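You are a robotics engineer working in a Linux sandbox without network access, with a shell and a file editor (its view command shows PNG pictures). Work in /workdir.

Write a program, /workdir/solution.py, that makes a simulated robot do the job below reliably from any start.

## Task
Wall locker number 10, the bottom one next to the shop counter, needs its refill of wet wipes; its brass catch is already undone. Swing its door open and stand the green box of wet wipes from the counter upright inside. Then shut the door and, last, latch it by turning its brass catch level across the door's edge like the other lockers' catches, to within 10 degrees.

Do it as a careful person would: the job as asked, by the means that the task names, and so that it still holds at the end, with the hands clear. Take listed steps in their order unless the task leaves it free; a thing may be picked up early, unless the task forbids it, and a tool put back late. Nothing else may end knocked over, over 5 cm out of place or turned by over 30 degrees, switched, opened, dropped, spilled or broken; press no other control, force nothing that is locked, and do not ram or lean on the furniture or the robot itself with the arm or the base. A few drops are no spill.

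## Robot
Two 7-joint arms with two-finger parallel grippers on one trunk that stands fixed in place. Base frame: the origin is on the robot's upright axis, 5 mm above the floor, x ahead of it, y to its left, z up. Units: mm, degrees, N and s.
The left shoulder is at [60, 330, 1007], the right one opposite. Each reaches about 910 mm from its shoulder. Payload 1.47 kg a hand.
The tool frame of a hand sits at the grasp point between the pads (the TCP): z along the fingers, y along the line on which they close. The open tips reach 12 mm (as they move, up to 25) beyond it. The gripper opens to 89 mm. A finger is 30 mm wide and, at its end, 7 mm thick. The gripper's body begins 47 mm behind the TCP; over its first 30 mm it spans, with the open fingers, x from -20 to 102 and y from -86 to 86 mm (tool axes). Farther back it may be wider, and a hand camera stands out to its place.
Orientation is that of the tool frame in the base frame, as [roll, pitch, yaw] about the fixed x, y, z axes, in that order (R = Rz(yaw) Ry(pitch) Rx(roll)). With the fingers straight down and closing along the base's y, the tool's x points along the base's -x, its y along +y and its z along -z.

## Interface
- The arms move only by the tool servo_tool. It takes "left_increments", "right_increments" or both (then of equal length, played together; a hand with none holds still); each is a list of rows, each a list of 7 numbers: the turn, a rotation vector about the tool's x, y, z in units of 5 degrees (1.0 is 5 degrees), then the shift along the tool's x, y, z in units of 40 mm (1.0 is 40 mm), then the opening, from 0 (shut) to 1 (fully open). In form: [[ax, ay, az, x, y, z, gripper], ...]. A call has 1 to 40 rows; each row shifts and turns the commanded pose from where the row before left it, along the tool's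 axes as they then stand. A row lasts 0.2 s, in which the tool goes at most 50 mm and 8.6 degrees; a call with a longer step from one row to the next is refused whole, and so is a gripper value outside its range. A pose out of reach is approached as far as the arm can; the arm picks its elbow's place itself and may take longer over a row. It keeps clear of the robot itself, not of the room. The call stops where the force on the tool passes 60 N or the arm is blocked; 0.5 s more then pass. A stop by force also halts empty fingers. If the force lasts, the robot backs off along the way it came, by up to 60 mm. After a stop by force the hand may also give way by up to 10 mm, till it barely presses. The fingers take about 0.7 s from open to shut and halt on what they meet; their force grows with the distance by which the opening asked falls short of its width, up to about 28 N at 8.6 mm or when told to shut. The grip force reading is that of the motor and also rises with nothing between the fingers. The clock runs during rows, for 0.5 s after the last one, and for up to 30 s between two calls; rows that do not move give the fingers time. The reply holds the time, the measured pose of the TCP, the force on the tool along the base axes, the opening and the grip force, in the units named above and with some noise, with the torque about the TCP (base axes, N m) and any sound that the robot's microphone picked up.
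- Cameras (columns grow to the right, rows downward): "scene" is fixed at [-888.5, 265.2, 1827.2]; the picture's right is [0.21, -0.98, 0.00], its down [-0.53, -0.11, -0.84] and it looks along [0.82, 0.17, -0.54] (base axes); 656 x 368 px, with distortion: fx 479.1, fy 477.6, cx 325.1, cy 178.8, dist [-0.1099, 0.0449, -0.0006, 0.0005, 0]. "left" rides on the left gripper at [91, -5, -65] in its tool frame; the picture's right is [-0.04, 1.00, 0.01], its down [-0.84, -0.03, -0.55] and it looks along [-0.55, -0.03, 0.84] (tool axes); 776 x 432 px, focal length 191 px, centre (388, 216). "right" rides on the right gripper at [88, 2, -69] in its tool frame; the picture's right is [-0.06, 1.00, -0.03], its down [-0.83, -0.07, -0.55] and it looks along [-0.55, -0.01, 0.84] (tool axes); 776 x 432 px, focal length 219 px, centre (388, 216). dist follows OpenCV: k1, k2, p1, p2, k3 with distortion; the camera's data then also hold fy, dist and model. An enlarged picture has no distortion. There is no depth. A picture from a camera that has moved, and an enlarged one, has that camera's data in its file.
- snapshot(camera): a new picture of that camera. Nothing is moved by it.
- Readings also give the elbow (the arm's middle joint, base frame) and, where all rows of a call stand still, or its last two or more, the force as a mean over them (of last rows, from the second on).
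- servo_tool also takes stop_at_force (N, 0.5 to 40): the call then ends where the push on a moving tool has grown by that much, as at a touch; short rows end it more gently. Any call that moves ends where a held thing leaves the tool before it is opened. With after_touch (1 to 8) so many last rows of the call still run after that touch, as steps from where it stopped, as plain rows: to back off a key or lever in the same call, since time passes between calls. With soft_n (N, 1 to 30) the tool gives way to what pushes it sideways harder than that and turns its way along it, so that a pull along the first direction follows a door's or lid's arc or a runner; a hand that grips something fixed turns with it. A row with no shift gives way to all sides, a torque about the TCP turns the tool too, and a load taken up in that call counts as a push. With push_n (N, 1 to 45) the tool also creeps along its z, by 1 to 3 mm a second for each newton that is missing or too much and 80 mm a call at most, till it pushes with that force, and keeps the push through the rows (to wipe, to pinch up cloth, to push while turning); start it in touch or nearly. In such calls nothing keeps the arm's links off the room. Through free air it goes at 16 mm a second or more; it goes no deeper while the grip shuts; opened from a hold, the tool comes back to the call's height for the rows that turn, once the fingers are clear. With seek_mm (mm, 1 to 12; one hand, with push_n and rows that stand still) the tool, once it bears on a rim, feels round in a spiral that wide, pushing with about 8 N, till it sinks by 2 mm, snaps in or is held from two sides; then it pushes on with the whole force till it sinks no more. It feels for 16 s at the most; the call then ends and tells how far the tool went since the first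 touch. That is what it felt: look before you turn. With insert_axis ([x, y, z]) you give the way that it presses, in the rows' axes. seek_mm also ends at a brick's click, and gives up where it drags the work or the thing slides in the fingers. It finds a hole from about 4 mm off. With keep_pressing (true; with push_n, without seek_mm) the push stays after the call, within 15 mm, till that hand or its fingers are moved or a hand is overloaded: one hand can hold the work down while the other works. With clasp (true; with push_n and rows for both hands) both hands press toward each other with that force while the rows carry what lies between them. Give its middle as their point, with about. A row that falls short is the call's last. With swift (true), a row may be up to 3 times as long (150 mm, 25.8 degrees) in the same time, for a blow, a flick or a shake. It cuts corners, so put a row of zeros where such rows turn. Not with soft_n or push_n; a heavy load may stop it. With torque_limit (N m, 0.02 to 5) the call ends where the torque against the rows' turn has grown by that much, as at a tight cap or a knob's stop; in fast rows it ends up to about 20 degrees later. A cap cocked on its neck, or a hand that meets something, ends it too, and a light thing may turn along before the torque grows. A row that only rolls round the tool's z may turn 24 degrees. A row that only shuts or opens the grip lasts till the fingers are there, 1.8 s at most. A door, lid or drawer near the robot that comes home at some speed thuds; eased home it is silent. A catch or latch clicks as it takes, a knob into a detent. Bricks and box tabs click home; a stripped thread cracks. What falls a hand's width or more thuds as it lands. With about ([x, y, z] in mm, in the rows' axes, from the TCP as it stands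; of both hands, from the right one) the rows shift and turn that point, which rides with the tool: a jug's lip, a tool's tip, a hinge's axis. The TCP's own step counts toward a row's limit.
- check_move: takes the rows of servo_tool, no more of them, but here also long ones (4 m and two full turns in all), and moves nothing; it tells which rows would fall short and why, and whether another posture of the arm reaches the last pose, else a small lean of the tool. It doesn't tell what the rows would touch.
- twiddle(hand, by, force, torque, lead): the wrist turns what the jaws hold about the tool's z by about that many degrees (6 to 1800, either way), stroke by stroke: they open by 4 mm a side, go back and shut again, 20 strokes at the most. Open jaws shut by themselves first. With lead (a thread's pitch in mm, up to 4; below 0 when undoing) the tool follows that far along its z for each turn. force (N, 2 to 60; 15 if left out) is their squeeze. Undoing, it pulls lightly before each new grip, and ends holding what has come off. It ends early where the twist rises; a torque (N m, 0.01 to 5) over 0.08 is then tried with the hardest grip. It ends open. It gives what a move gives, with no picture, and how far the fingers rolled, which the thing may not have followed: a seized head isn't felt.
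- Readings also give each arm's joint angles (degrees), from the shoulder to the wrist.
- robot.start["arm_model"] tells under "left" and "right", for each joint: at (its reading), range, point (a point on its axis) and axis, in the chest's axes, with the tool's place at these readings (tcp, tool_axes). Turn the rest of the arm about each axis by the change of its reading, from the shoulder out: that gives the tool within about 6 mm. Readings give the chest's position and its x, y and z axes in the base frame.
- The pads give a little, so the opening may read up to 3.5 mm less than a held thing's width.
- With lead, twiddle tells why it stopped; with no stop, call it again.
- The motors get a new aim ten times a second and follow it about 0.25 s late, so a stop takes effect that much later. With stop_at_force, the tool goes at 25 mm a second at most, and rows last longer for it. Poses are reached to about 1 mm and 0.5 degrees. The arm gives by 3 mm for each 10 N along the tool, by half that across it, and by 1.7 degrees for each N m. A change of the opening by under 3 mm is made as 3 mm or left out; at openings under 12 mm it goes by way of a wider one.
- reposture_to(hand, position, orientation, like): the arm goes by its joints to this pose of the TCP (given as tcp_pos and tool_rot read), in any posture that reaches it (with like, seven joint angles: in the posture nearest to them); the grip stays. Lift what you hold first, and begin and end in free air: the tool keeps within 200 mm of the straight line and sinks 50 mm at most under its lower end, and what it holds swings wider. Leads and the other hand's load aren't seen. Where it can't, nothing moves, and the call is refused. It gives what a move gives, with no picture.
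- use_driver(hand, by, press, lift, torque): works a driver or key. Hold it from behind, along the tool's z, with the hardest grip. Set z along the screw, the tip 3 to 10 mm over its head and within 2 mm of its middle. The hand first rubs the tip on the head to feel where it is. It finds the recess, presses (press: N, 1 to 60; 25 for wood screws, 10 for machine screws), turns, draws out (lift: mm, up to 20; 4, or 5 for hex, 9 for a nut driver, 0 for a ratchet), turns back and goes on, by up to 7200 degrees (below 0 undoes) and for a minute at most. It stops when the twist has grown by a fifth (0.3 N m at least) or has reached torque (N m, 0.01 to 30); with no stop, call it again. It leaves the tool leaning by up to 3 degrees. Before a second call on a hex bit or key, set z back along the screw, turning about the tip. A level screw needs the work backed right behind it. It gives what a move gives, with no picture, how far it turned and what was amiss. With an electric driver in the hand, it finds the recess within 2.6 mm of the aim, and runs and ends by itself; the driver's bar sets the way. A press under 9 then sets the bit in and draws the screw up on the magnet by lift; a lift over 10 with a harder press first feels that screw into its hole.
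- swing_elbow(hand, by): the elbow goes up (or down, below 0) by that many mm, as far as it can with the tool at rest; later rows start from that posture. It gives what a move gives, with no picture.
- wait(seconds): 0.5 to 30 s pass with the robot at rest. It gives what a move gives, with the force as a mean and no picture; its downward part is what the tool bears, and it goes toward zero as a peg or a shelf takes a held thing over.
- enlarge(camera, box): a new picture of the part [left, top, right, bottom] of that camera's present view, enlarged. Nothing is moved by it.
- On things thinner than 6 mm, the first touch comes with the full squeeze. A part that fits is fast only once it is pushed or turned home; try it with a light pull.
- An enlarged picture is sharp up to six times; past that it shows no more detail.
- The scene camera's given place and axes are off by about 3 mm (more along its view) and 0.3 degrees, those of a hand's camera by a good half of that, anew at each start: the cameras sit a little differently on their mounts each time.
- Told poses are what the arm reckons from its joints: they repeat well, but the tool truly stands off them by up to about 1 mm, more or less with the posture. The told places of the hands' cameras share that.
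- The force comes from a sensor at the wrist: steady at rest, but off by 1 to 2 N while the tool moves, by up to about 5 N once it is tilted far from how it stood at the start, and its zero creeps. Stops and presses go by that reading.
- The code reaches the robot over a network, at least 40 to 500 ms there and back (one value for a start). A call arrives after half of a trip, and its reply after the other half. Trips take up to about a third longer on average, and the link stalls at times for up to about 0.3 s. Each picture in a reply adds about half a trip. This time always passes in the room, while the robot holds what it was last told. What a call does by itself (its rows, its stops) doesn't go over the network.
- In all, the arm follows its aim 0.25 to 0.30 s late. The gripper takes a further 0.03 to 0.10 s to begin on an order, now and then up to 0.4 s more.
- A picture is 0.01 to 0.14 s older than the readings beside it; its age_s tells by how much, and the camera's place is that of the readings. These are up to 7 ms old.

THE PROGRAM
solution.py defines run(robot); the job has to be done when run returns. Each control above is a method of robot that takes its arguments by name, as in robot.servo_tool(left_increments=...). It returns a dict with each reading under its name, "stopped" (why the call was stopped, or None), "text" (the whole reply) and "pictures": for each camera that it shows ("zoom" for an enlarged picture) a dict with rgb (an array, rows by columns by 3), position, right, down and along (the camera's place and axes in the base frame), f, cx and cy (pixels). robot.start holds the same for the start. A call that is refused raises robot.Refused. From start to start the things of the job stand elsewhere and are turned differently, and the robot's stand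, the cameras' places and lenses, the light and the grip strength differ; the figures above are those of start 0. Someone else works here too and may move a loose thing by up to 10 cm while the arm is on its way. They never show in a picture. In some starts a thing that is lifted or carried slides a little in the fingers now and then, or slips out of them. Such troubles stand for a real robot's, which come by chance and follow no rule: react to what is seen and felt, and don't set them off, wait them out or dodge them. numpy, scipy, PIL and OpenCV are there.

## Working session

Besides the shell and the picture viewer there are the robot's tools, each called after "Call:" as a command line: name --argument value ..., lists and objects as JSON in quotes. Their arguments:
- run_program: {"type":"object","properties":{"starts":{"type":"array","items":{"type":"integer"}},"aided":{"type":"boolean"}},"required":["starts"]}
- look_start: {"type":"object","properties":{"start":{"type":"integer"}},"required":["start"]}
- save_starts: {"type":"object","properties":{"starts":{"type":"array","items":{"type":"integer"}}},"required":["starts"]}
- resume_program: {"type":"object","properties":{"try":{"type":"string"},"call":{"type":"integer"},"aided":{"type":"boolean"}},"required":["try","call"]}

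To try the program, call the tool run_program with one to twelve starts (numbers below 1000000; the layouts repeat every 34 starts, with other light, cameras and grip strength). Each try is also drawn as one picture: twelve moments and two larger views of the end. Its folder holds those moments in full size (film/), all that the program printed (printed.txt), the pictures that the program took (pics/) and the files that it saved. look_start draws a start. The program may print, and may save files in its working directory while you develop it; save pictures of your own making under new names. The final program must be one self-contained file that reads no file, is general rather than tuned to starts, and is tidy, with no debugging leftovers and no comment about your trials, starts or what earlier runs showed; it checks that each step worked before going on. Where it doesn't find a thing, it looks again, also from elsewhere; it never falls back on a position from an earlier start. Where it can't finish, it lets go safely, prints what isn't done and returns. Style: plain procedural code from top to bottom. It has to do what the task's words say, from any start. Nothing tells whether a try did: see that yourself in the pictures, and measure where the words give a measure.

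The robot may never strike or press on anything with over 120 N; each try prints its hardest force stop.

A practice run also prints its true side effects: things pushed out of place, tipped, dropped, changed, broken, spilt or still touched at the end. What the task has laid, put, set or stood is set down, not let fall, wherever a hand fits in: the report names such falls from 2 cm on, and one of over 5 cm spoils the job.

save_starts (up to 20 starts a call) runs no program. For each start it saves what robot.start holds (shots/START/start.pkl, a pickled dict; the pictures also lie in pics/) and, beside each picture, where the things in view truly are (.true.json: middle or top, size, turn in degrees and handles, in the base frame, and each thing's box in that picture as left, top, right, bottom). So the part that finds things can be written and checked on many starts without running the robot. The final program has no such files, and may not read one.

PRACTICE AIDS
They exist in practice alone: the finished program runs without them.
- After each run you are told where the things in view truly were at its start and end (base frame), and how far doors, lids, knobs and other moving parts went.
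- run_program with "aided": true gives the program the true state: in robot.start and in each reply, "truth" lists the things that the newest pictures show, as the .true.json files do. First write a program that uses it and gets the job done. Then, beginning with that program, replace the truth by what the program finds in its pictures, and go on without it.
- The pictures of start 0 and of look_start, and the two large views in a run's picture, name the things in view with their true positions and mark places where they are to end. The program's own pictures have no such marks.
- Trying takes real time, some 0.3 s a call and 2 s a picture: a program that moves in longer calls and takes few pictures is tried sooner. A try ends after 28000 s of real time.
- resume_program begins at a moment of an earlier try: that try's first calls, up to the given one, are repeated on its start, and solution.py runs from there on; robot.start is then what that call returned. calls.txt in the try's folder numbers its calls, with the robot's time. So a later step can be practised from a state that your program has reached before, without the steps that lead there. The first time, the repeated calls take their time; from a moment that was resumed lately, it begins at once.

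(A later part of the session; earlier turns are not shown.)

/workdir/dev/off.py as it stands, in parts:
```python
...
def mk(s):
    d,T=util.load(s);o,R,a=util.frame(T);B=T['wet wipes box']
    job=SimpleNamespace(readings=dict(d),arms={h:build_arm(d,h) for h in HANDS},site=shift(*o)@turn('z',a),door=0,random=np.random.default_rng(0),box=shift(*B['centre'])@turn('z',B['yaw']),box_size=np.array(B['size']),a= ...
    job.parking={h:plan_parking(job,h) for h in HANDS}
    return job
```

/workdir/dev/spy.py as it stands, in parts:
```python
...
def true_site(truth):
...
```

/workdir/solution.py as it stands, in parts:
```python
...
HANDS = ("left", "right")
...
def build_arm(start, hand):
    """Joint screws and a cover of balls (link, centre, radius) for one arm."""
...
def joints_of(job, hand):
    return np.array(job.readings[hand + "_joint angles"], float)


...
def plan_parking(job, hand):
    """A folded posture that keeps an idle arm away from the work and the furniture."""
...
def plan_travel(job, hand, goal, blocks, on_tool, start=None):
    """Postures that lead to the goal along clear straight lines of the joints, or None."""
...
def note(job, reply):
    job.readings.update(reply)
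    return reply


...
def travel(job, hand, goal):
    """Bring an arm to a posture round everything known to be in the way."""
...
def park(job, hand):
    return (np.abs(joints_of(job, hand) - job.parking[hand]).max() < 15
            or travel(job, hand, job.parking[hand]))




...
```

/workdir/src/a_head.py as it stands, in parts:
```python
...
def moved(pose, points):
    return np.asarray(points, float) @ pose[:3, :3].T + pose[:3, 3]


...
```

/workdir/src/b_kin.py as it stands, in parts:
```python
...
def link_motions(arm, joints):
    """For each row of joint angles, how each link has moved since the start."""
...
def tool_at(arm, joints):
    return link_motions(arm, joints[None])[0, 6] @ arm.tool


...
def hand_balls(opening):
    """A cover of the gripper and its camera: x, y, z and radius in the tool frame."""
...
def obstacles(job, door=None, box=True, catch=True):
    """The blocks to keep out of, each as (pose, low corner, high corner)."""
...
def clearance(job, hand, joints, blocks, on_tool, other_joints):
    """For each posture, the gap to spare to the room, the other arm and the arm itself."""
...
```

```bash
cd /workdir && cat util.py dev/spy.py dev/off.py dev/e2.py dev/t2.py; cat dev/e3.py
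```

```text
import pickle, json, glob, numpy as np
def load(s):
    d=pickle.load(open(f'shots/{s}/start.pkl','rb'))
    T={}
    for f in glob.glob(f'shots/{s}/pics/*.true.json'):
        for t in json.load(open(f))['things']:
            T.setdefault(t['name'],t)
    return d,T
def frame(T):
    """locker frame: origin = door ten's hinge foot; X into wall, Y left"""
    D=T['locker ten door']; o=np.array(D['pivot'])
    P=[];Q=[]
    off={'ten':(0,0),'eleven':(1,0),'twelve':(2,0),'seven':(0,1),'eight':(1,1),'nine':(2,1),'four':(0,2),'five':(1,2)}
    for n,(i,j) in off.items():
        t=T.get(f'locker {n} door')
        if t and abs(t['now'])<.2:
            for k,l in (('pivot',(0,0)),('centre',(5.7,-133.))):
                P.append(t[k][:2]);Q.append((l[0],l[1]-290*i))
            P.append(t['handles'][0][:2]);Q.append((-20.7,-228.5-290*i))
        t=T.get(f'locker {n} catch')
        if t: P.append(t['pivot'][:2]);Q.append((-0.5,-277.2-290*i))
    P=np.array(P);Q=np.array(Q);p=P-P.mean(0);q=Q-Q.mean(0)
    a=np.arctan2((q[:,0]*p[:,1]-q[:,1]*p[:,0]).sum(),(p*q).sum())
    R=np.array([[np.cos(a),-np.sin(a),0],[np.sin(a),np.cos(a),0],[0,0,1]])
    o[:2]=P.mean(0)-R[:2,:2]@Q.mean(0)
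    return o,R,np.degrees(a)
import cv2
def project(c,P):
    d=P-c['position'];z=d@c['along'];zz=np.where(z>1,z,1);x=d@c['right']/zz;y=d@c['down']/zz
    if c.get('dist') is not None:
        k1,k2,p1,p2,k3=c['dist'];r=np.minimum(x*x+y*y,2.5);s=1+k1*r+k2*r*r+k3*r**3
        x,y=x*s+2*p1*x*y+p2*(r+2*x*x),y*s+p1*(r+2*y*y)+2*p2*x*y
    u=np.stack([c['cx']+c['f']*x,c['cy']+c.get('fy',c['f'])*y],-1)
    u[z<=1]=-1e4
    return u
def rect(c,o,R,org,eu,ev,W,H,s=1.,grid=50,off=-.5):
    u,v=np.meshgrid(np.arange(int(W*s))/s,np.arange(int(H*s))/s)
    org,eu,ev=map(lambda a:np.array(a,float),(org,eu,ev))
    P=org+u[...,None]*eu+v[...,None]*ev
    m=(project(c,o+P@R.T)+off).astype(np.float32)
    im=cv2.remap(np.ascontiguousarray(c['rgb']),m[...,0],m[...,1],cv2.INTER_CUBIC)
    if grid:
        a=org@np.abs(eu);b=org@np.abs(ev)
        for g in range(0,int(W),grid):
            im[::4,int(g*s)]=(255,0,0);cv2.putText(im,'%d'%(a+g*eu.sum()),(int(g*s)+1,10),0,.33,(255,255,0))
        for g in range(0,int(H),grid):
            im[int(g*s),::4]=(255,0,0);cv2.putText(im,'%d'%(b+g*ev.sum()),(1,int(g*s)-1),0,.33,(255,255,0))
    return im
def tile(ims,nc,f):
    h=max(i.shape[0] for i in ims);w=max(i.shape[1] for i in ims)
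    S=np.zeros((h*((len(ims)+nc-1)//nc),w*nc,3),np.uint8)
    for k,i in enumerate(ims):S[k//nc*h:k//nc*h+i.shape[0],k%nc*w:k%nc*w+i.shape[1]]=i
    cv2.imwrite(f,S[...,::-1])


# ======== development only ========
import pickle as _pk, time as _tm
np.set_printoptions(precision=1,suppress=True,linewidth=220)
def true_site(truth):
    T={t['name']:t for t in truth}
    o=np.array(T['locker ten door']['pivot']);P=[];Q=[]
    off={'ten':(0,0),'eleven':(1,0),'twelve':(2,0),'seven':(0,1),'eight':(1,1),'nine':(2,1),'four':(0,2),'five':(1,2)}
    for n,(i,j) in off.items():
        t=T.get(f'locker {n} door')
        if t and abs(t['now'])<.2:
            for k,l in (('pivot',(0,0)),('centre',(5.5,-133.))):
                P.append(t[k][:2]);Q.append((l[0],l[1]-290*i))
            P.append(t['handles'][0][:2]);Q.append((-20.6,-228.2-290*i))
        elif t: P.append(t['pivot'][:2]);Q.append((0,-290*i))
        t=T.get(f'locker {n} catch')
        if t: P.append(t['pivot'][:2]);Q.append((-0.7,-277.2-290*i))
    P=np.array(P);Q=np.array(Q);p=P-P.mean(0);q=Q-Q.mean(0)
    S=turn('z',np.degrees(np.arctan2((q[:,0]*p[:,1]-q[:,1]*p[:,0]).sum(),(p*q).sum())))
    o[:2]=P.mean(0)-S[:2,:2]@Q.mean(0);S[:3,3]=o
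    return S
JOB=[None]
class Spy:
    def __init__(s,robot):
        s.robot=robot;s.start=robot.start;s.Refused=robot.Refused;s.n=0;s.last={k:v for k,v in robot.start.items() if k!='pictures'}
        _pk.dump(dict(robot.start),open('c000.pkl','wb'))
    def __getattr__(s,name):
        def call(**k):
            s.n+=1
            try: r=getattr(s.robot,name)(**k)
            except s.Refused as e:
                print(f'  #{s.n} {name} REFUSED {e}',{a:np.array(b) for a,b in k.items() if 'incr' not in a});raise
            s.last.update({a:b for a,b in r.items() if a!='pictures'})
            job=JOB[0];S=np.linalg.inv(job.site) if job is not None and job.site is not None else np.eye(4)
            h=k.get('hand') or ('left' if 'left_increments' in k else 'right' if 'right_increments' in k else None)
            if r.get('pictures'):
                _pk.dump(dict(s.last,pictures=r['pictures'],args=k),open(f'c{s.n:03d}.pkl','wb'));print(f'  #{s.n} {name} {k}')
            elif h and h+'_tcp_pos' in r:
                ex=[l for l in r['text'].split('\n') if not l.startswith(('left_','right_','t:','chest')) and 'joints allow' not in l]
                tr=' '.join(f"{t['name'][11:]}={t['now']}" for t in r.get('truth',[]) if ' ten ' in t['name'])
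                q=np.array(r[h+'_joint angles'])
                dv=f"dev {np.abs(q-k['like']).max():.0f}" if 'like' in k else f"n{len(k.get(h+'_increments',[]))}"
                print(f"  #{s.n} {name[:5]} {h[0]} t{r['t']:.0f} {dv} p{moved(S,r[h+'_tcp_pos'])} q{q.round().astype(int)} F{S[:3,:3]@r[h+'_wrist_force']} T{(100*S[:3,:3]@r[h+'_torque']).round().astype(int)} w{r[h+'_gripper_width']}/{r[h+'_grip_force']} {tr}",*( [r['stopped']] if r['stopped'] else []),*ex)
            return r
        return call
import sys,time;sys.path[:0]=['/workdir','/workdir/dev']
import util,glob
exec(''.join(open(f).read() for f in sorted(glob.glob('/workdir/src/*.py'))))
np.set_printoptions(precision=1,suppress=True,linewidth=220)
def mk(s):
    d,T=util.load(s);o,R,a=util.frame(T);B=T['wet wipes box']
    job=SimpleNamespace(readings=dict(d),arms={h:build_arm(d,h) for h in HANDS},site=shift(*o)@turn('z',a),door=0,random=np.random.default_rng(0),box=shift(*B['centre'])@turn('z',B['yaw']),box_size=np.array(B['size']),a=a,T=T)
    job.parking={h:plan_parking(job,h) for h in HANDS}
    return job
def run(robot):
    robot=Spy(robot);d=robot.start;B=[t for t in d['truth'] if 'wipes' in t['name']][0]
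    job=SimpleNamespace(robot=robot,readings=dict(d),arms={h:build_arm(d,h) for h in HANDS},site=true_site(d['truth']),door=0,random=np.random.default_rng(0),box=shift(*B['centre'])@turn('z',B['yaw']),box_size=np.array(B['size']),grip={h:89. for h in HANDS},load={h:np.zeros((0,4)) for h in HANDS})
    JOB[0]=job;np.save('site.npy',job.site)
    job.parking={h:plan_parking(job,h) for h in HANDS}
    def zoom(cam,P,k):
        c=robot.snapshot(camera=cam)['pictures'][cam];dd=P-c['position'];z=dd@c['along'];u=np.array([c['cx']+c['f']*(dd@c['right'])/z,c['cy']+c['f']*(dd@c['down'])/z])
        H,W=c['rgb'].shape[:2];w,h=W/k,H/k;l=np.clip(u[0]-w/2,0,W-w);t=np.clip(u[1]-h/2,0,H-h)
        robot.enlarge(camera=cam,box=[int(x) for x in (l,t,l+w,t+h)])
    a0,a1=0,85
    angles=np.linspace(a0,a1,9);opts=[];info=[]
    for roll in (90,270):
        for t0,t1 in itertools.product((-25,0,25,50),repeat=2):
            if abs(t1-t0)<50: continue
            P=[door_pose(job,a)@shift(*KNOB)@LEVEL_TOOL@turn('z',roll)@turn('y',t)@shift(0,0,-16) for a,t in zip(angles,np.linspace(t0,t1,9))]
            P=[P[0]@shift(z=-45),P[0]@shift(z=-22)]+P+[P[-1]@shift(z=-20),P[-1]@shift(z=-40)]
            opts.append((P,0.2*abs(t1-t0)+0.2*max(abs(t0),abs(t1))));info.append((roll,t0,t1))
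    st=[(obstacles(job,door=a),hand_balls(50)) for a in [a0,a0,*angles,a1,a1]]
    S=sorted([p for h in HANDS for p in plan_strokes(job,h,opts,st)],key=lambda p:p.cost)[0]
    h=S.hand;print(h,info[S.option]);print(S.track.round())
    print(park(job,other(h)));set_grip(job,h,50)
    print(travel(job,h,S.track[0]))
    robot.snapshot(camera=h)
    glide(job,h,S.poses[:3],stop_at_force=8)
    set_grip(job,h,0)
    zoom(h,S.poses[2][:3,3],4);zoom('scene',S.poses[2][:3,3],6)
    for p in blend(S.poses[2],S.poses[3],6)[:3]: glide(job,h,[p],20)
    for k in range(3,11): glide(job,h,S.poses[k:k+1],50)
    zoom(h,S.poses[10][:3,3],4);zoom('scene',S.poses[10][:3,3],5)
    set_grip(job,h,50)
    glide(job,h,S.poses[11:]);job.door=85
    set_grip(job,h,89)
    for target,pit in [((100,-130,0),(40,50)),((100,-130,200),(-10,0)),((100,-30,100),(10,)),((-100,300,-100),(30,50))]:
        o2=[]
        for az in range(-20,91,10):
            for pt in pit:
                for roll in range(0,360,45):
                    for dist in (330,400):
                        cam=job.site@shift(*target)@turn('z',az)@turn('y',pt)@shift(-dist)@LEVEL_TOOL@turn('z',roll)
                        o2.append(([cam@np.linalg.inv(shift(90,0,-67)@turn('y',-33))],0.5*abs(az-(60 if target[1]>0 else 35 if target[1]>-50 else 5))))
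        V=sorted([p for p in plan_strokes(job,h,o2,[(obstacles(job),hand_balls(89))])],key=lambda p:p.cost)[0]
        print(travel(job,h,V.track[0]));robot.snapshot(camera=h)
    set_grip(job,h,50)
    print(travel(job,h,S.track[-1]))
    glide(job,h,S.poses[:9:-1],stop_at_force=8)
    set_grip(job,h,0)
    for k in range(9,2,-2): glide(job,h,S.poses[k+1:k-1:-1],50)
    for p in blend(S.poses[3],S.poses[2],6)[2:]: glide(job,h,[p],20)
    for x in (1,2,3): glide(job,h,[job.site@shift(x)@np.linalg.inv(job.site)@S.poses[2]],20)
    set_grip(job,h,50)
    glide(job,h,S.poses[1::-1]);job.door=0
    o3=[]
    for flip in (0,180):
        for t in (-20,0,20,40):
            P=[job.site@shift(*CATCH)@turn('x',a-90)@shift(-16)@LEVEL_TOOL@turn('z',flip)@turn('y',t)@shift(z=-19) for a in np.linspace(90,0,7)]
            o3.append(([P[0]@shift(z=-45)]+P+[P[-1]@shift(z=-40)],abs(t)))
    C=sorted([p for h in HANDS for p in plan_strokes(job,h,o3,[(obstacles(job,catch=False),hand_balls(35))]*9,tries=60)],key=lambda p:p.cost)[0]
    h=C.hand;print(h,C.option,C.track.round())
    print(park(job,other(h)));set_grip(job,h,35)
    print(travel(job,h,C.track[0]));zoom(h,C.poses[1][:3,3],3)
    glide(job,h,C.poses[:2],stop_at_force=8)
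    set_grip(job,h,0);zoom(h,C.poses[1][:3,3],4)
    for k in range(2,8): glide(job,h,C.poses[k:k+1],50)
    set_grip(job,h,35);glide(job,h,C.poses[8:]);zoom(h,C.poses[1][:3,3],3)
from off import *
def grasps(size,pitches):
    G=[];I=[]
    for end in (0,180):
        for pitch in pitches:
            for roll in (0,180):
                for below in (22,36,50,64):
                    c,s=np.cos(np.radians(pitch)),np.sin(np.radians(pitch))
                    inward=min((39-min(below*s,(39*s+35*c)*s))/max(c,1e-3),size[0]/2)
                    if inward<10 or below*s>39: continue
                    G.append(turn('z',end)@shift(inward-size[0]/2,0,size[2]/2-below)@turn('y',pitch)@LEVEL_TOOL@turn('z',roll));I.append((end,pitch,roll,below,round(inward)))
    return G,I
for s in range(34):
    job=mk(s);t=time.time();out=[];sz=job.box_size
    G,I=grasps(sz,(0,10,20,30,45,60,75,90))
    for h in HANDS:
        res={}
        for door in (0,85):
            o=[([job.box@g@shift(z=-70),job.box@g@shift(z=-35),job.box@g,shift(z=25)@job.box@g],0) for g in G]
            bl=obstacles(job,door=door,box=False)
            res[door]={p.option for p in plan_strokes(job,h,o,[(bl,hand_balls(89))]*4)}
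        o=[];ix=[]
        for k,g in enumerate(G):
            if I[k][1]>30: continue
            for az in (-30,-15,0,15,30,45):
                x=12+15+sz[0]/2*np.cos(np.radians(az))+sz[1]/2*abs(np.sin(np.radians(az)))
                b=job.site@shift(x,-136+(x-5)*np.tan(np.radians(az))*.7,sz[2]/2)@turn('z',az+I[k][0])@g
                u=job.site[:3,:3]@turn('z',az)[:3,0]
                o.append(([shift(*(-u*d+(0,0,12)))@b for d in (170,130,90,45,0)]+[b]+[shift(*(-u*d))@b for d in (40,80,110)],0));ix.append(k)
        pl={ix[p.option] for p in plan_strokes(job,h,o,[(obstacles(job,door=85,box=False),hand_balls(89))]*9,tries=6)}
        out.append(f'{h[0]} shut {len(res[0])} open {len(res[85])} place {len(pl)} direct {len(pl&res[85])} early {len(pl&res[0])}')
        if s==4 and h=='left':print(sorted(I[k] for k in pl if I[k][0]==0))
    b=np.linalg.inv(job.site)@job.box
    print(s,round(job.a),b[:2,3].round(),round((np.degrees(np.arctan2(b[1,0],b[0,0]))+45)%180-45),out,'%.1fs'%(time.time()-t))
def run(robot):
    robot=Spy(robot);d=robot.start;B=[t for t in d['truth'] if 'wipes' in t['name']][0]
    job=SimpleNamespace(robot=robot,readings=dict(d),arms={h:build_arm(d,h) for h in HANDS},site=true_site(d['truth']),door=0,random=np.random.default_rng(0),box=shift(*B['centre'])@turn('z',B['yaw']),box_size=np.array(B['size']),grip={h:89. for h in HANDS},load={h:np.zeros((0,4)) for h in HANDS})
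    JOB[0]=job;np.save('site.npy',job.site)
    job.parking={h:plan_parking(job,h) for h in HANDS}
    def zoom(cam,P,k):
        c=robot.snapshot(camera=cam)['pictures'][cam];dd=P-c['position'];z=dd@c['along'];u=np.array([c['cx']+c['f']*(dd@c['right'])/z,c['cy']+c['f']*(dd@c['down'])/z])
        H,W=c['rgb'].shape[:2];w,h=W/k,H/k;l=np.clip(u[0]-w/2,0,W-w);t=np.clip(u[1]-h/2,0,H-h)
        r=robot.enlarge(camera=cam,box=[int(x) for x in (l,t,l+w,t+h)]);print([t for t in r['truth'] if 'wipes' in t['name']])
    h='left'
    print(park(job,other(h)))
    for target,az,pt,dist in [((-150,290,-120),5,12,420),((-250,290,-120),75,8,400)]:
        o2=[]
        for roll in range(0,360,30):
            cam=job.site@shift(*target)@turn('z',az)@turn('y',pt)@shift(-dist)@LEVEL_TOOL@turn('z',roll)
            for up in (0,40,80):o2.append(([shift(z=up)@cam@np.linalg.inv(shift(90,0,-67)@turn('y',-23))],up/2+10*abs(np.sin(np.radians(roll)))))
        V=plan_strokes(job,h,o2,[(obstacles(job),hand_balls(89))],40)[0]
        print(travel(job,h,V.track[0]));zoom(h,moved(job.site,target),2.2)
    sc=d['pictures']['scene']['position']
    for ax in ('y','x'):
        o2=[]
        for p in [(-300,100,350),(-250,150,400),(-200,100,300)]:
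            p=moved(job.site,p);v=unit(sc-p);e=unit(np.cross(v,(0,0,1)));F=shift(*p);F[:3,:3]=np.c_[e,v,np.cross(e,v)]
            for a in range(0,360,15):o2.append(([F@turn('y',a)@turn('z',0 if ax=='y' else 90)],0))
        V=plan_strokes(job,h,o2,[(obstacles(job),hand_balls(89))],40)[0]
        print(travel(job,h,V.track[0]));zoom('scene',(V.poses[0]@shift(z=-100))[:3,3],2.3)
    sz=job.box_size
    g=turn('z',0)@shift(24-sz[0]/2,0,sz[2]/2-36)@turn('z',-15)@turn('y',30)@LEVEL_TOOL@turn('z',180)
    if (job.box[:3,0]@job.site[:3,1])<0:g=turn('z',180)@g
    P=job.box@g
    V=plan_strokes(job,h,[([P@shift(z=-65),P@shift(z=-30),P,shift(z=25)@P],0)],[(obstacles(job,box=False),hand_balls(89))]*4,100)[0]
    print(travel(job,h,V.track[0]));zoom(h,P[:3,3],2)
    glide(job,h,V.poses[:3],stop_at_force=6);zoom(h,P[:3,3],2)
    set_grip(job,h,0);robot.wait(seconds=.5);print(robot.last['left_wrist_force'],robot.last['left_torque']);zoom(h,P[:3,3],2)
    glide(job,h,V.poses[3:]);robot.wait(seconds=.5);print(robot.last['left_wrist_force'],robot.last['left_torque']);zoom('scene',P[:3,3],4)
    robot.wait(seconds=20);zoom('scene',P[:3,3],4)
    glide(job,h,[shift(z=-8)@P],30,stop_at_force=5);robot.wait(seconds=.5);print(robot.last['left_wrist_force'],robot.last['left_torque'])
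    set_grip(job,h,89);glide(job,h,V.poses[:1]);zoom(h,P[:3,3],2)
```

```bash
cd /workdir && cut -c1-230 runs/007_start13/printed.txt | head -40; cat runs/007_start13/calls.txt | sed -n 10,20p | cut -c1-500
```

```text
  #1 repos r t1 dev 0 p[-330.1 -662.4  280.2] q[  25   -8    2   64    0  123 -128] F[ 0.2 -0.2  0.1] T[1 4 1] w88.9/0.0 door=0.0 catch=90.0
  #2 repos r t3 dev 0 p[-392.6 -810.1  302.5] q[   0  -20    0   70    0  130 -128] F[0.4 0.4 0.4] T[-7  7  0] w88.9/0.0 door=0.0 catch=90.0
True
  #3 repos l t5 dev 1 p[-367.5 -196.1  197. ] q[  56  -23  -36   89   -1  126 -112] F[-0.3  0.   0.4] T[ 5 -7  2] w88.9/0.1 door=0.0 catch=90.0
  #4 repos l t6 dev 3 p[-316.7 -169.1  110. ] q[ 46 -10 -51  97  14 120 -84] F[-0.2  0.2  0.2] T[ 7 -6  5] w88.9/0.2 door=0.0 catch=90.0
  #5 repos l t8 dev 10 p[-285.1 -102.5   34. ] q[ 33   2 -61 105  27 113 -53] F[-0.2 -0.2  0. ] T[12 -3  3] w88.9/0.0 door=0.0 catch=90.0
  #6 repos l t9 dev 2 p[-285.     4.1  -21.3] q[ 34  12 -86 114  41 105 -22] F[0.2 0.7 0.2] T[ 2 -1  3] w88.9/0.1 door=0.0 catch=90.0
  #7 repos l t11 dev 1 p[-338.7  135.2  -41.9] q[  27   26 -104  122   55   99    7] F[-0.4 -0.2 -0.1] T[ 4 -4  6] w88.9/0.1 door=0.0 catch=90.0
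  #8 repos l t13 dev 0 p[-454.5  249.4   -9. ] q[  20   39 -122  130   70   92   36] F[0.1 0.2 0.1] T[-4  5 -3] w88.9/0.2 door=0.0 catch=90.0
  #9 repos l t15 dev 0 p[-452.7  263.1    2.3] q[  13   31 -118  130   78   96   58] F[-0.6  0.3  0.2] T[-6  1 -5] w88.9/0.0 door=0.0 catch=90.0
True
  #10 snapshot {'camera': 'left'}
  #11 enlarge {'camera': 'left', 'box': [204, 72, 557, 269]}
[{'name': 'wet wipes box', 'centre': [551.0, 688.0, 938.0], 'size': [128.0, 67.0, 128.0], 'yaw': 79.0, 'tilt': 0, 'foot_top_z': [874.0, 1002.0]}]
  #12 repos l t18 dev 2 p[-388.   312.5  -19.4] q[  27   42 -112  132   88   66   45] F[-0.1 -0.2 -0.3] T[-1 -1 -2] w88.9/0.0 door=0.0 catch=90.0
  #13 repos l t19 dev 2 p[-335.5  314.3    8.5] q[  40   55 -107  134   98   37   32] F[-0.4  0.3  0. ] T[-4  0 -9] w88.9/0.0 door=0.0 catch=90.0
  #14 repos l t21 dev 1 p[-303.2  257.1   69.9] q[  53   69 -102  136  111   10   18] F[-0.6  0.4  0.2] T[ -1   4 -13] w88.9/0.1 door=0.0 catch=90.0
  #15 repos l t25 dev 136 p[-254.8  122.4  -53.2] q[ 78  86 -90 159 -12  -2 132] F[0.  0.3 0.2] T[ 3  6 -3] w88.9/0.2 door=0.0 catch=90.0
  #16 repos l t26 dev 25 p[-190.9   79.3  -68.7] q[ 79  88 -88 155 -12 -10 128] F[-0.2  0.3  0.1] T[ 2  6 -7] w88.9/0.1 door=0.0 catch=90.0
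  #17 repos l t28 dev 0 p[-143.7   35.9  -78.2] q[ 79  87 -81 152  13 -16 105] F[-0.2  0.5  0.3] T[ -2   7 -10] w88.9/0.1 door=0.0 catch=90.0
  #18 repos l t30 dev 2 p[-122.8    0.7  -75.8] q[ 79  86 -73 148  40 -24  80] F[-0.4  0.6 -0.1] T[  3   5 -13] w88.9/0.0 door=0.0 catch=90.0
  #19 repos l t31 dev 1 p[-131.8  -19.7  -70.7] q[ 79  86 -65 145  64 -30  57] F[-0.3  0.3  0.5] T[ 1  8 -9] w88.9/0.0 door=0.0 catch=90.0
  #20 repos l t32 dev 2 p[-170.6  -22.8  -73.2] q[ 79  85 -58 142  87 -38  36] F[-0.1  0.1  0.1] T[ 5  6 -4] w88.9/0.1 door=0.0 catch=90.0
  #21 repos l t34 dev 2 p[-238.6  -13.9  -92.8] q[ 79  86 -50 140 112 -44  13] F[-0.4  0.5 -0.1] T[  9   6 -10] w88.9/0.0 door=0.0 catch=90.0
  #22 repos l t35 dev 4 p[-330.    -7.2 -134.2] q[ 78  85 -41 136 135 -51  -8] F[-0.1  0.1  0.6] T[ 0  8 -3] w88.9/0.1 door=0.0 catch=90.0
True
  #23 snapshot {'camera': 'left'}
  #24 enlarge {'camera': 'left', 'box': [205, 72, 558, 269]}
[{'name': 'wet wipes box', 'centre': [551.0, 688.0, 938.0], 'size': [128.0, 67.0, 128.0], 'yaw': 79.0, 'tilt': 0, 'foot_top_z': [874.0, 1002.0]}]
  #25 repos l t38 dev 1 p[-204.   -80.5  -93.4] q[ 73  62 -56 115 137 -53  -4] F[-0.2  0.  -0.1] T[ 5  4 -5] w88.9/0.0 door=0.0 catch=90.0
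  #26 repos l t40 dev 1 p[-130.   -57.2   91.5] q[ 66  38 -68  94 137 -56   0] F[-0.1  0.2 -0.1] T[ 2  4 -6] w88.9/0.1 door=0.0 catch=90.0
  #27 repos l t42 dev 5 p[-200.8  100.   299.8] q[ 60  13 -78  74 134 -60   7] F[-0.2  0.5  0.1] T[ -1   4 -10] w88.9/0.2 door=0.0 catch=90.0
True
  #28 snapshot {'camera': 'scene'}
  #29 enlarge {'camera': 'scene', 'box': [175, 80, 461, 240]}
[{'name': 'wet wipes box', 'centre': [551.0, 688.0, 938.0], 'size': [128.0, 67.0, 128.0], 'yaw': 79.0, 'tilt': 0, 'foot_top_z': [874.0, 1002.0]}]
  #30 repos l t45 dev 3 p[-199.9  100.   298.2] q[ 56  11 -70  74 130 -62 -20] F[-0.2  0.1  0.3] T[-3  4 -8] w88.9/0.1 door=0.0 catch=90.0
  #31 repos l t46 dev 0 p[-198.9  100.2  298.2] q[ 54  10 -68  74 128 -62 -49] F[-0.2 -0.2  0.3] T[-2  4 -6] w88.9/0.0 door=0.0 catch=90.0
  #32 repos l t48 dev 1 p[-200.3  100.1  299.5] q[ 51   9 -62  74 125 -64 -78] F[-0.3  0.2  0.4] T[-6  6 -8] w88.9/0.0 door=0.0 catch=90.0
True
10 14.8 s snapshot
11 15.2 s enlarge
12 17.8 s reposture_to
13 19.3 s reposture_to
14 20.8 s reposture_to
15 24.9 s reposture_to
16 26.4 s reposture_to
17 28.1 s reposture_to
18 29.5 s reposture_to
19 30.9 s reposture_to
20 32.3 s reposture_to
```

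View /workdir/start0/pics/000_scene.png

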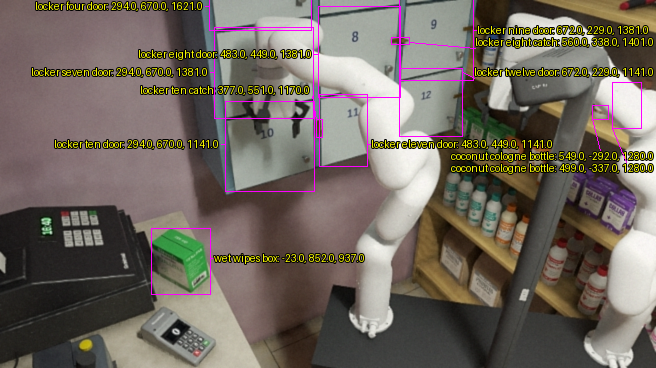

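```bash
cd /workdir && cat > dev/t3.py <<'E'
from off import *
import re
def sv(arm,joints):
    motions=link_motions(arm,joints);tools=motions[:,6]@arm.tool
    axes=np.einsum("njab,jb->nja",motions[...,:3,:3],arm.axes)
    points=np.einsum("njab,jb->nja",motions[...,:3,:3],arm.points)+motions[...,:3,3]
    rates=np.concatenate([np.cross(axes,tools[:,None,:3,3]-points)/300,axes],2)
    return np.linalg.svd(rates,compute_uv=False)[:,-1]
for run,s in(('007_start13',13),('006_start4',4)):
    job=mk(s)
    for l in open(f'runs/{run}/printed.txt'):
        m=re.search(r'#(\d+) repos (.) .*dev (\d+).* q\[(.*?)\]',l)
        if m:
            q=np.array(m[4].split(),float);h='left' if m[2]=='l' else 'right'
            print(m[1],m[3],q,'%.3f'%sv(job.arms[h],q[None])[0])
job=mk(13)
for q in ([66,82,-97,138,122,-19,5],[79,87,-86,156,11,-9,109]):
    q=np.array(q,float);print(sv(job.arms['left'],q[None])[0],moved(np.linalg.inv(job.site),tool_at(job.arms['left'],q)[:3,3]),clearance(job,'left',q[None],obstacles(job),hand_balls(89),job.parking['right']))
print(job.arms['left'].limits)
E
OMP_NUM_THREADS=1 python dev/t3.py
```

```text
1 0 [  25.   -8.    2.   64.    0.  123. -128.] 0.250
2 0 [   0.  -20.    0.   70.    0.  130. -128.] 0.298
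3 1 [  56.  -23.  -36.   89.   -1.  126. -112.] 0.342
4 3 [ 46. -10. -51.  97.  14. 120. -84.] 0.280
5 10 [ 33.   2. -61. 105.  27. 113. -53.] 0.229
6 2 [ 34.  12. -86. 114.  41. 105. -22.] 0.119
7 1 [  27.   26. -104.  122.   55.   99.    7.] 0.248
8 0 [  20.   39. -122.  130.   70.   92.   36.] 0.388
9 0 [  13.   31. -118.  130.   78.   96.   58.] 0.331
12 2 [  27.   42. -112.  132.   88.   66.   45.] 0.410
13 2 [  40.   55. -107.  134.   98.   37.   32.] 0.308
14 1 [  53.   69. -102.  136.  111.   10.   18.] 0.165
15 136 [ 78.  86. -90. 159. -12.  -2. 132.] 0.394
16 25 [ 79.  88. -88. 155. -12. -10. 128.] 0.388
17 0 [ 79.  87. -81. 152.  13. -16. 105.] 0.381
18 2 [ 79.  86. -73. 148.  40. -24.  80.] 0.265
19 1 [ 79.  86. -65. 145.  64. -30.  57.] 0.168
20 2 [ 79.  85. -58. 142.  87. -38.  36.] 0.171
21 2 [ 79.  86. -50. 140. 112. -44.  13.] 0.283
22 4 [ 78.  85. -41. 136. 135. -51.  -8.] 0.420
25 1 [ 73.  62. -56. 115. 137. -53.  -4.] 0.359
26 1 [ 66.  38. -68.  94. 137. -56.   0.] 0.254
27 5 [ 60.  13. -78.  74. 134. -60.   7.] 0.100
30 3 [ 56.  11. -70.  74. 130. -62. -20.] 0.105
31 0 [ 54.  10. -68.  74. 128. -62. -49.] 0.105
32 1 [ 51.   9. -62.  74. 125. -64. -78.] 0.117
35 5 [ 48.  12. -59.  82. 125. -58. -48.] 0.145
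36 4 [ 50.  16. -62.  88. 126. -51. -18.] 0.155
37 2 [ 53.  21. -66.  96. 128. -44.  12.] 0.171
38 4 [ 53.  25. -67. 103. 128. -37.  43.] 0.180
39 0 [ 55.  31. -72. 110. 133. -30.  69.] 0.207
40 1 [ 56.  36. -74. 117. 135. -22.  99.] 0.224
1 1 [  48.  -27.  -23.   83.  -12.  122. -137.] 0.343
2 1 [  22.  -26.  -18.   80.  -10.  124. -137.] 0.337
3 2 [  -4.  -24.  -12.   76.   -7.  126. -137.] 0.323
4 3 [ -30.  -22.   -7.   73.   -4.  128. -136.] 0.311
5 5 [ -55.  -20.   -2.   70.   -1.  130. -135.] 0.297
7 3 [  38.    1.    9.   75.   27.   99. -118.] 0.288
8 6 [  36.    8.    9.   80.   53.   83. -104.] 0.316
9 1 [ 29.  15.  18.  84.  78.  67. -88.] 0.341
10 2 [ 26.  21.  20.  89. 105.  51. -73.] 0.352
11 0 [ 22.  28.  25.  94. 130.  34. -58.] 0.295
37 0 [ -4.  32.  12.  78.  68.  79. -40.] 0.317
38 2 [  3.  24.  10.  77.  60.  59. -52.] 0.303
39 3 [  9.  17.   9.  75.  52.  40. -64.] 0.276
40 2 [ 24.   7.  21.  80.  39.  32. -87.] 0.244
41 3 [ 23.  13.  21.  89.  43.  20. -82.] 0.210
43 1 [ 28.  12.  16.  90.  14.  18. -99.] 0.212
44 0 [  32.   10.   12.   93.  -16.   14. -116.] 0.186
45 1 [  36.    9.    9.   95.  -46.   12. -133.] 0.163
47 1 [  32.    6.   12.  100.  -26.   13. -127.] 0.168
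48 1 [  30.    3.   14.  104.   -5.   15. -120.] 0.178
50 1 [  26.    0.   11.   95.    8.   23. -103.] 0.228
51 2 [ 22.  -3.   7.  85.  22.  32. -85.] 0.272
52 2 [ 14.  10.   1.  97.  27.  27. -92.] 0.269
55 1 [  5.  19.   6.  91.  43.  51. -70.] 0.337
56 0 [ -2.  29.  10.  86.  59.  75. -49.] 0.342
57 1 [-11.  38.  15.  81.  75.  98. -28.] 0.341
74 1 [ 31.  29.  18.  95. 102.  15. -47.] 0.175
75 1 [ 43.  30.   8.  96.  73.  -3. -33.] 0.081
76 1 [ 57.  31.  -4.  96.  48. -20. -22.] 0.110
77 1 [ 68.  31. -12.  97.  20. -38. -10.] 0.239
0.2177249957672418 [-314.9  142.9  138.1] [26.9]
0.39186532645999805 [-201.4   88.1  -41.6] [26.9]
[[-175. -116. -175.   -3. -175.  -95. -175.]
 [ 175.  118.  175.  181.  175.  178.  175.]]
```

```bash
cd /workdir && cat > dev/e4.py <<'E'
def run(robot):
    d=robot.start
    job=SimpleNamespace(robot=robot,readings=dict(d),arms={h:build_arm(d,h) for h in HANDS},site=true_site(d['truth']),door=0,random=np.random.default_rng(1),box=None,grip={h:89. for h in HANDS},load={h:np.zeros((0,4)) for h in HANDS})
    job.parking={h:plan_parking(job,h) for h in HANDS}
    h='left';park(job,'right');log=[]
    def hop(q,show=False):
        q=np.array(q,float);tool=tool_at(job.arms[h],q);q0=joints_of(job,h)
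        try: r=note(job,robot.reposture_to(hand=h,position=tool[:3,3].tolist(),orientation=Rotation.from_matrix(tool[:3,:3]).as_euler('xyz',True).tolist(),like=q.tolist()))
        except robot.Refused as e:
            print('REF',q0,q,e);return False
        q1=joints_of(job,h);log.append((q0,q,q1));dev=np.abs(q1-q).max()
        if dev>8 or show or r['stopped']: print(q0,q,q1,round(dev),r['stopped'],[l for l in r['text'].split('\n') if not l.startswith(('left_','right_','t:','chest'))])
        return dev<15
    travel(job,h,np.array([20,39,-122,130,70,92,36.]))
    travel(job,h,np.array([53,69,-102,136,111,10,18.]))
    for k in range(6):
        hop([61,74,-82,136,119,-10-3*k,9],True)
        travel(job,h,np.array([53,69,-102,136,111,10,18.]))
    arm=job.arms[h]
    while len(log)<450:
        Q=job.random.uniform(*arm.limits*.85,(300,7));Q[:,3]=job.random.uniform(45,150,300)
        Q=Q[clearance(job,h,Q,obstacles(job),hand_balls(89),joints_of(job,'right'))>20]
        R=plan_travel(job,h,Q[0],obstacles(job),hand_balls(89))
        ok=True
        for g in R or []:
            s=joints_of(job,h)
            for p in np.linspace(s,g,int(np.abs(g-s).max()/30)+2)[1:]:
                ok=ok and hop(p)
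    np.save('log.npy',np.array(log))
E
cat src/*.py dev/spy.py dev/e4.py > solution.py
```

```text
(no output)
```

Call:
run_program --starts '[13]' --aided true

```text
start 13: the program ran to its end; ended at 848 s after 487 calls; force stops 1, the hardest at 125 N; side effects: none; picture: runs/008_start13/film.png
truly, at the start (base frame, mm): locker ten door middle [690.0, 349.0, 1141.0], turned to 0.0 degrees (shut 0.0, open 88.0); wet wipes box middle [551.0, 688.0, 938.0], turned 79.0 degrees; locker ten catch middle [677.0, 205.0, 1169.0], turned to 90.0 degrees (shut 0.0, open 90.0); locker eleven catch middle [679.0, -76.0, 1160.0], turned to -0.0 degrees (shut 0.0, open 90.0); locker eight catch middle [679.0, -76.0, 1400.0], turned to -0.0 degrees (shut 0.0, open 90.0); locker eight door middle [693.0, 59.0, 1381.0], turned to 0.0 degrees (shut 0.0, open 88.0); locker eleven door middle [693.0, 59.0, 1141.0], turned to 0.0 degrees (shut 0.0, open 88.0); locker seven catch middle [677.0, 214.0, 1400.0], turned to -0.0 degrees (shut 0.0, open 90.0); locker seven door middle [690.0, 349.0, 1381.0], turned to 0.0 degrees (shut 0.0, open 88.0)
truly, at the end (base frame, mm): locker ten door middle [690.0, 349.0, 1141.0], turned to 0.0 degrees (shut 0.0, open 88.0); wet wipes box middle [476.0, 683.0, 938.0], turned 36.0 degrees; locker ten catch middle [677.0, 205.0, 1169.0], turned to 90.0 degrees (shut 0.0, open 90.0); coconut cologne bottle middle [332.0, -548.0, 1279.0], turned -177.0 degrees; coconut cologne bottle middle [264.0, -550.0, 1279.0], turned -163.0 degrees; strawberry cologne bottle middle [400.0, -547.0, 1279.0], turned -166.0 degrees; coconut cologne bottle middle [197.0, -552.0, 1279.0], turned -168.0 degrees; locker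 eleven door middle [693.0, 59.0, 1141.0], turned to 0.0 degrees (shut 0.0, open 88.0); locker eleven catch middle [679.0, -76.0, 1160.0], turned to -0.0 degrees (shut 0.0, open 90.0); strawberry cologne bottle middle [469.0, -547.0, 1279.0], turned -166.0 degrees; coconut cologne bottle middle [333.0, -618.0, 1279.0], turned 168.0 degrees; coconut cologne bottle middle [200.0, -619.0, 1279.0], turned 164.0 degrees; strawberry cologne bottle middle [402.0, -617.0, 1279.0], turned -172.0 degrees; strawberry cologne bottle middle [538.0, -546.0, 1279.0], turned -173.0 degrees; strawberry cologne bottle middle [469.0, -619.0, 1279.0], turned 178.0 degrees; locker eight door middle [693.0, 59.0, 1381.0], turned to 0.0 degrees (shut 0.0, open 88.0)
truly, parts that move: locker ten door turns from 0 (shut) to 88 (open) degrees: 0 at the start, 0 to 0 on the way, 0 at the end; locker ten catch turns from 0 (shut) to 90 (open) degrees: 90 at the start, 90 to 90 on the way, 90 at the end; locker eleven catch turns from 0 (shut) to 90 (open) degrees: -0 at the start, -0 to -0 on the way, -0 at the end; locker eight catch turns from 0 (shut) to 90 (open) degrees: -0 at the start, -0 to -0 on the way, -0 at the end; locker eight door turns from 0 (shut) to 88 (open) degrees: 0 at the start, 0 to 0 on the way, 0 at the end; locker eleven door turns from 0 (shut) to 88 (open) degrees: 0 at the start, 0 to 0 on the way, 0 at the end; locker seven catch turns from 0 (shut) to 90 (open) degrees: -0 at the start, -0 to -0 on the way, -0 at the end; locker seven door turns from 0 (shut) to 88 (open) degrees: 0 at the start, 0 to 0 on the way, 0 at the end
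ar: 1, the hardest at 125 N']
[ -47.3  -41.8   32.5  121.6 -123.8   62.6   69.1] [ -75.   -63.3   55.4  118.4 -122.5   77.    62. ] [-37.4  44.9 100.3  93.4 -44.6 -93.2 154.5] 170 None ['stops so far: 1, the hardest at 125 N']
[-55.5 -25.2 -34.2 140.9 117.9 103.5 -21.6] [-50.1 -46.  -41.2 112.2 116.   82.4 -33.5] [-60.9 -39.9 -38.7 112.8 122.3  90.3 -29.9] 11 None ['stops so far: 1, the hardest at 125 N']
[-60.9 -39.9 -38.7 112.8 122.3  90.3 -29.9] [-44.7 -66.8 -48.2  83.4 114.2  61.3 -45.4] [-61.8 -45.9 -63.8  86.2 138.   80.9 -33.3] 24 None ['stops so far: 1, the hardest at 125 N']
[   7.3   -9.2   17.2   73.5 -104.6   65.1  -82.8] [ -15.7    0.2   37.6   76.9 -102.1   84.6  -66.5] [   5.     0.1   16.9   77.1 -102.    84.6  -66.5] 21 None ['stops so far: 1, the hardest at 125 N']
[ 79.6 -60.6  31.3  99.9 -48.7  -0.5  42.5] [ 72.6 -53.5  58.6 114.4 -58.7   1.3  51.5] [100.  -25.2  55.8 111.1 -95.8  31.3  64.9] 37 None ['stops so far: 1, the hardest at 125 N']
[103.4 -50.3  32.   99.4 -84.   44.5  52.4] [ 91.3 -83.    6.8  88.8 -58.2  44.7  38.2] [ -13.5   36.8 -127.2   91.6 -150.8  112.7   23.7] 134 None ['stops so far: 1, the hardest at 125 N']
[ 49.1 -40.7 -48.5 104.6 -72.9  46.9  44.9] [ 41.6 -51.3 -48.9 105.1 -63.2  62.9  18. ] [ 33.8 -44.8 -49.2 106.1 -54.5  55.9  14.4] 9 None ['stops so far: 1, the hardest at 125 N']
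[ 33.8 -44.8 -49.2 106.1 -54.5  55.9  14.4] [ 30.5 -59.1 -49.  105.9 -50.1  75.5  -9.4] [ 13.9 -44.3 -50.  108.1 -30.   63.5 -21.9] 20 None ['stops so far: 1, the hardest at 125 N']
[-105.5   18.8  129.    73.8   46.7  -27.6   55.4] [-108.6    9.9  137.8   88.8   17.2  -36.6   69.3] [-100.5   11.4  132.5   88.5   18.4  -37.1   65. ] 8 None ['stops so far: 1, the hardest at 125 N']
[-100.5   11.4  132.5   88.5   18.4  -37.1   65. ] [-110.9    0.9  146.1  103.8  -12.3  -46.1   82.7] [-101.6    1.2  137.1  104.1  -12.1  -46.2   82.4] 9 None ['stops so far: 1, the hardest at 125 N']
[ 95.9 -68.3 -43.6 142.6  33.   97.8 -67.8] [ 69.1 -75.6 -46.7 141.7  43.2  95.6 -48.9] [ 38.3 -48.6 -38.1 137.7  56.5 122.9 -68.6] 31 None ['stops so far: 1, the hardest at 125 N']
[  14.1   64.5 -147.9  150.3  -57.4  103.4  104.4] [ -17.8   69.8 -135.   144.8  -52.8   85.5  104.1] [   6.1   50.6 -142.9  142.2  -64.9  108.   115.5] 24 None ['stops so far: 1, the hardest at 125 N']
[-27.    3.5  26.1 107.4  35.6  99.7 107.2] [-41.4   0.7  55.7 101.1  49.4  92.  111. ] [-18.4   0.2  32.4 101.3  49.8  92.  110.9] 23 None ['stops so far: 1, the hardest at 125 N']
```

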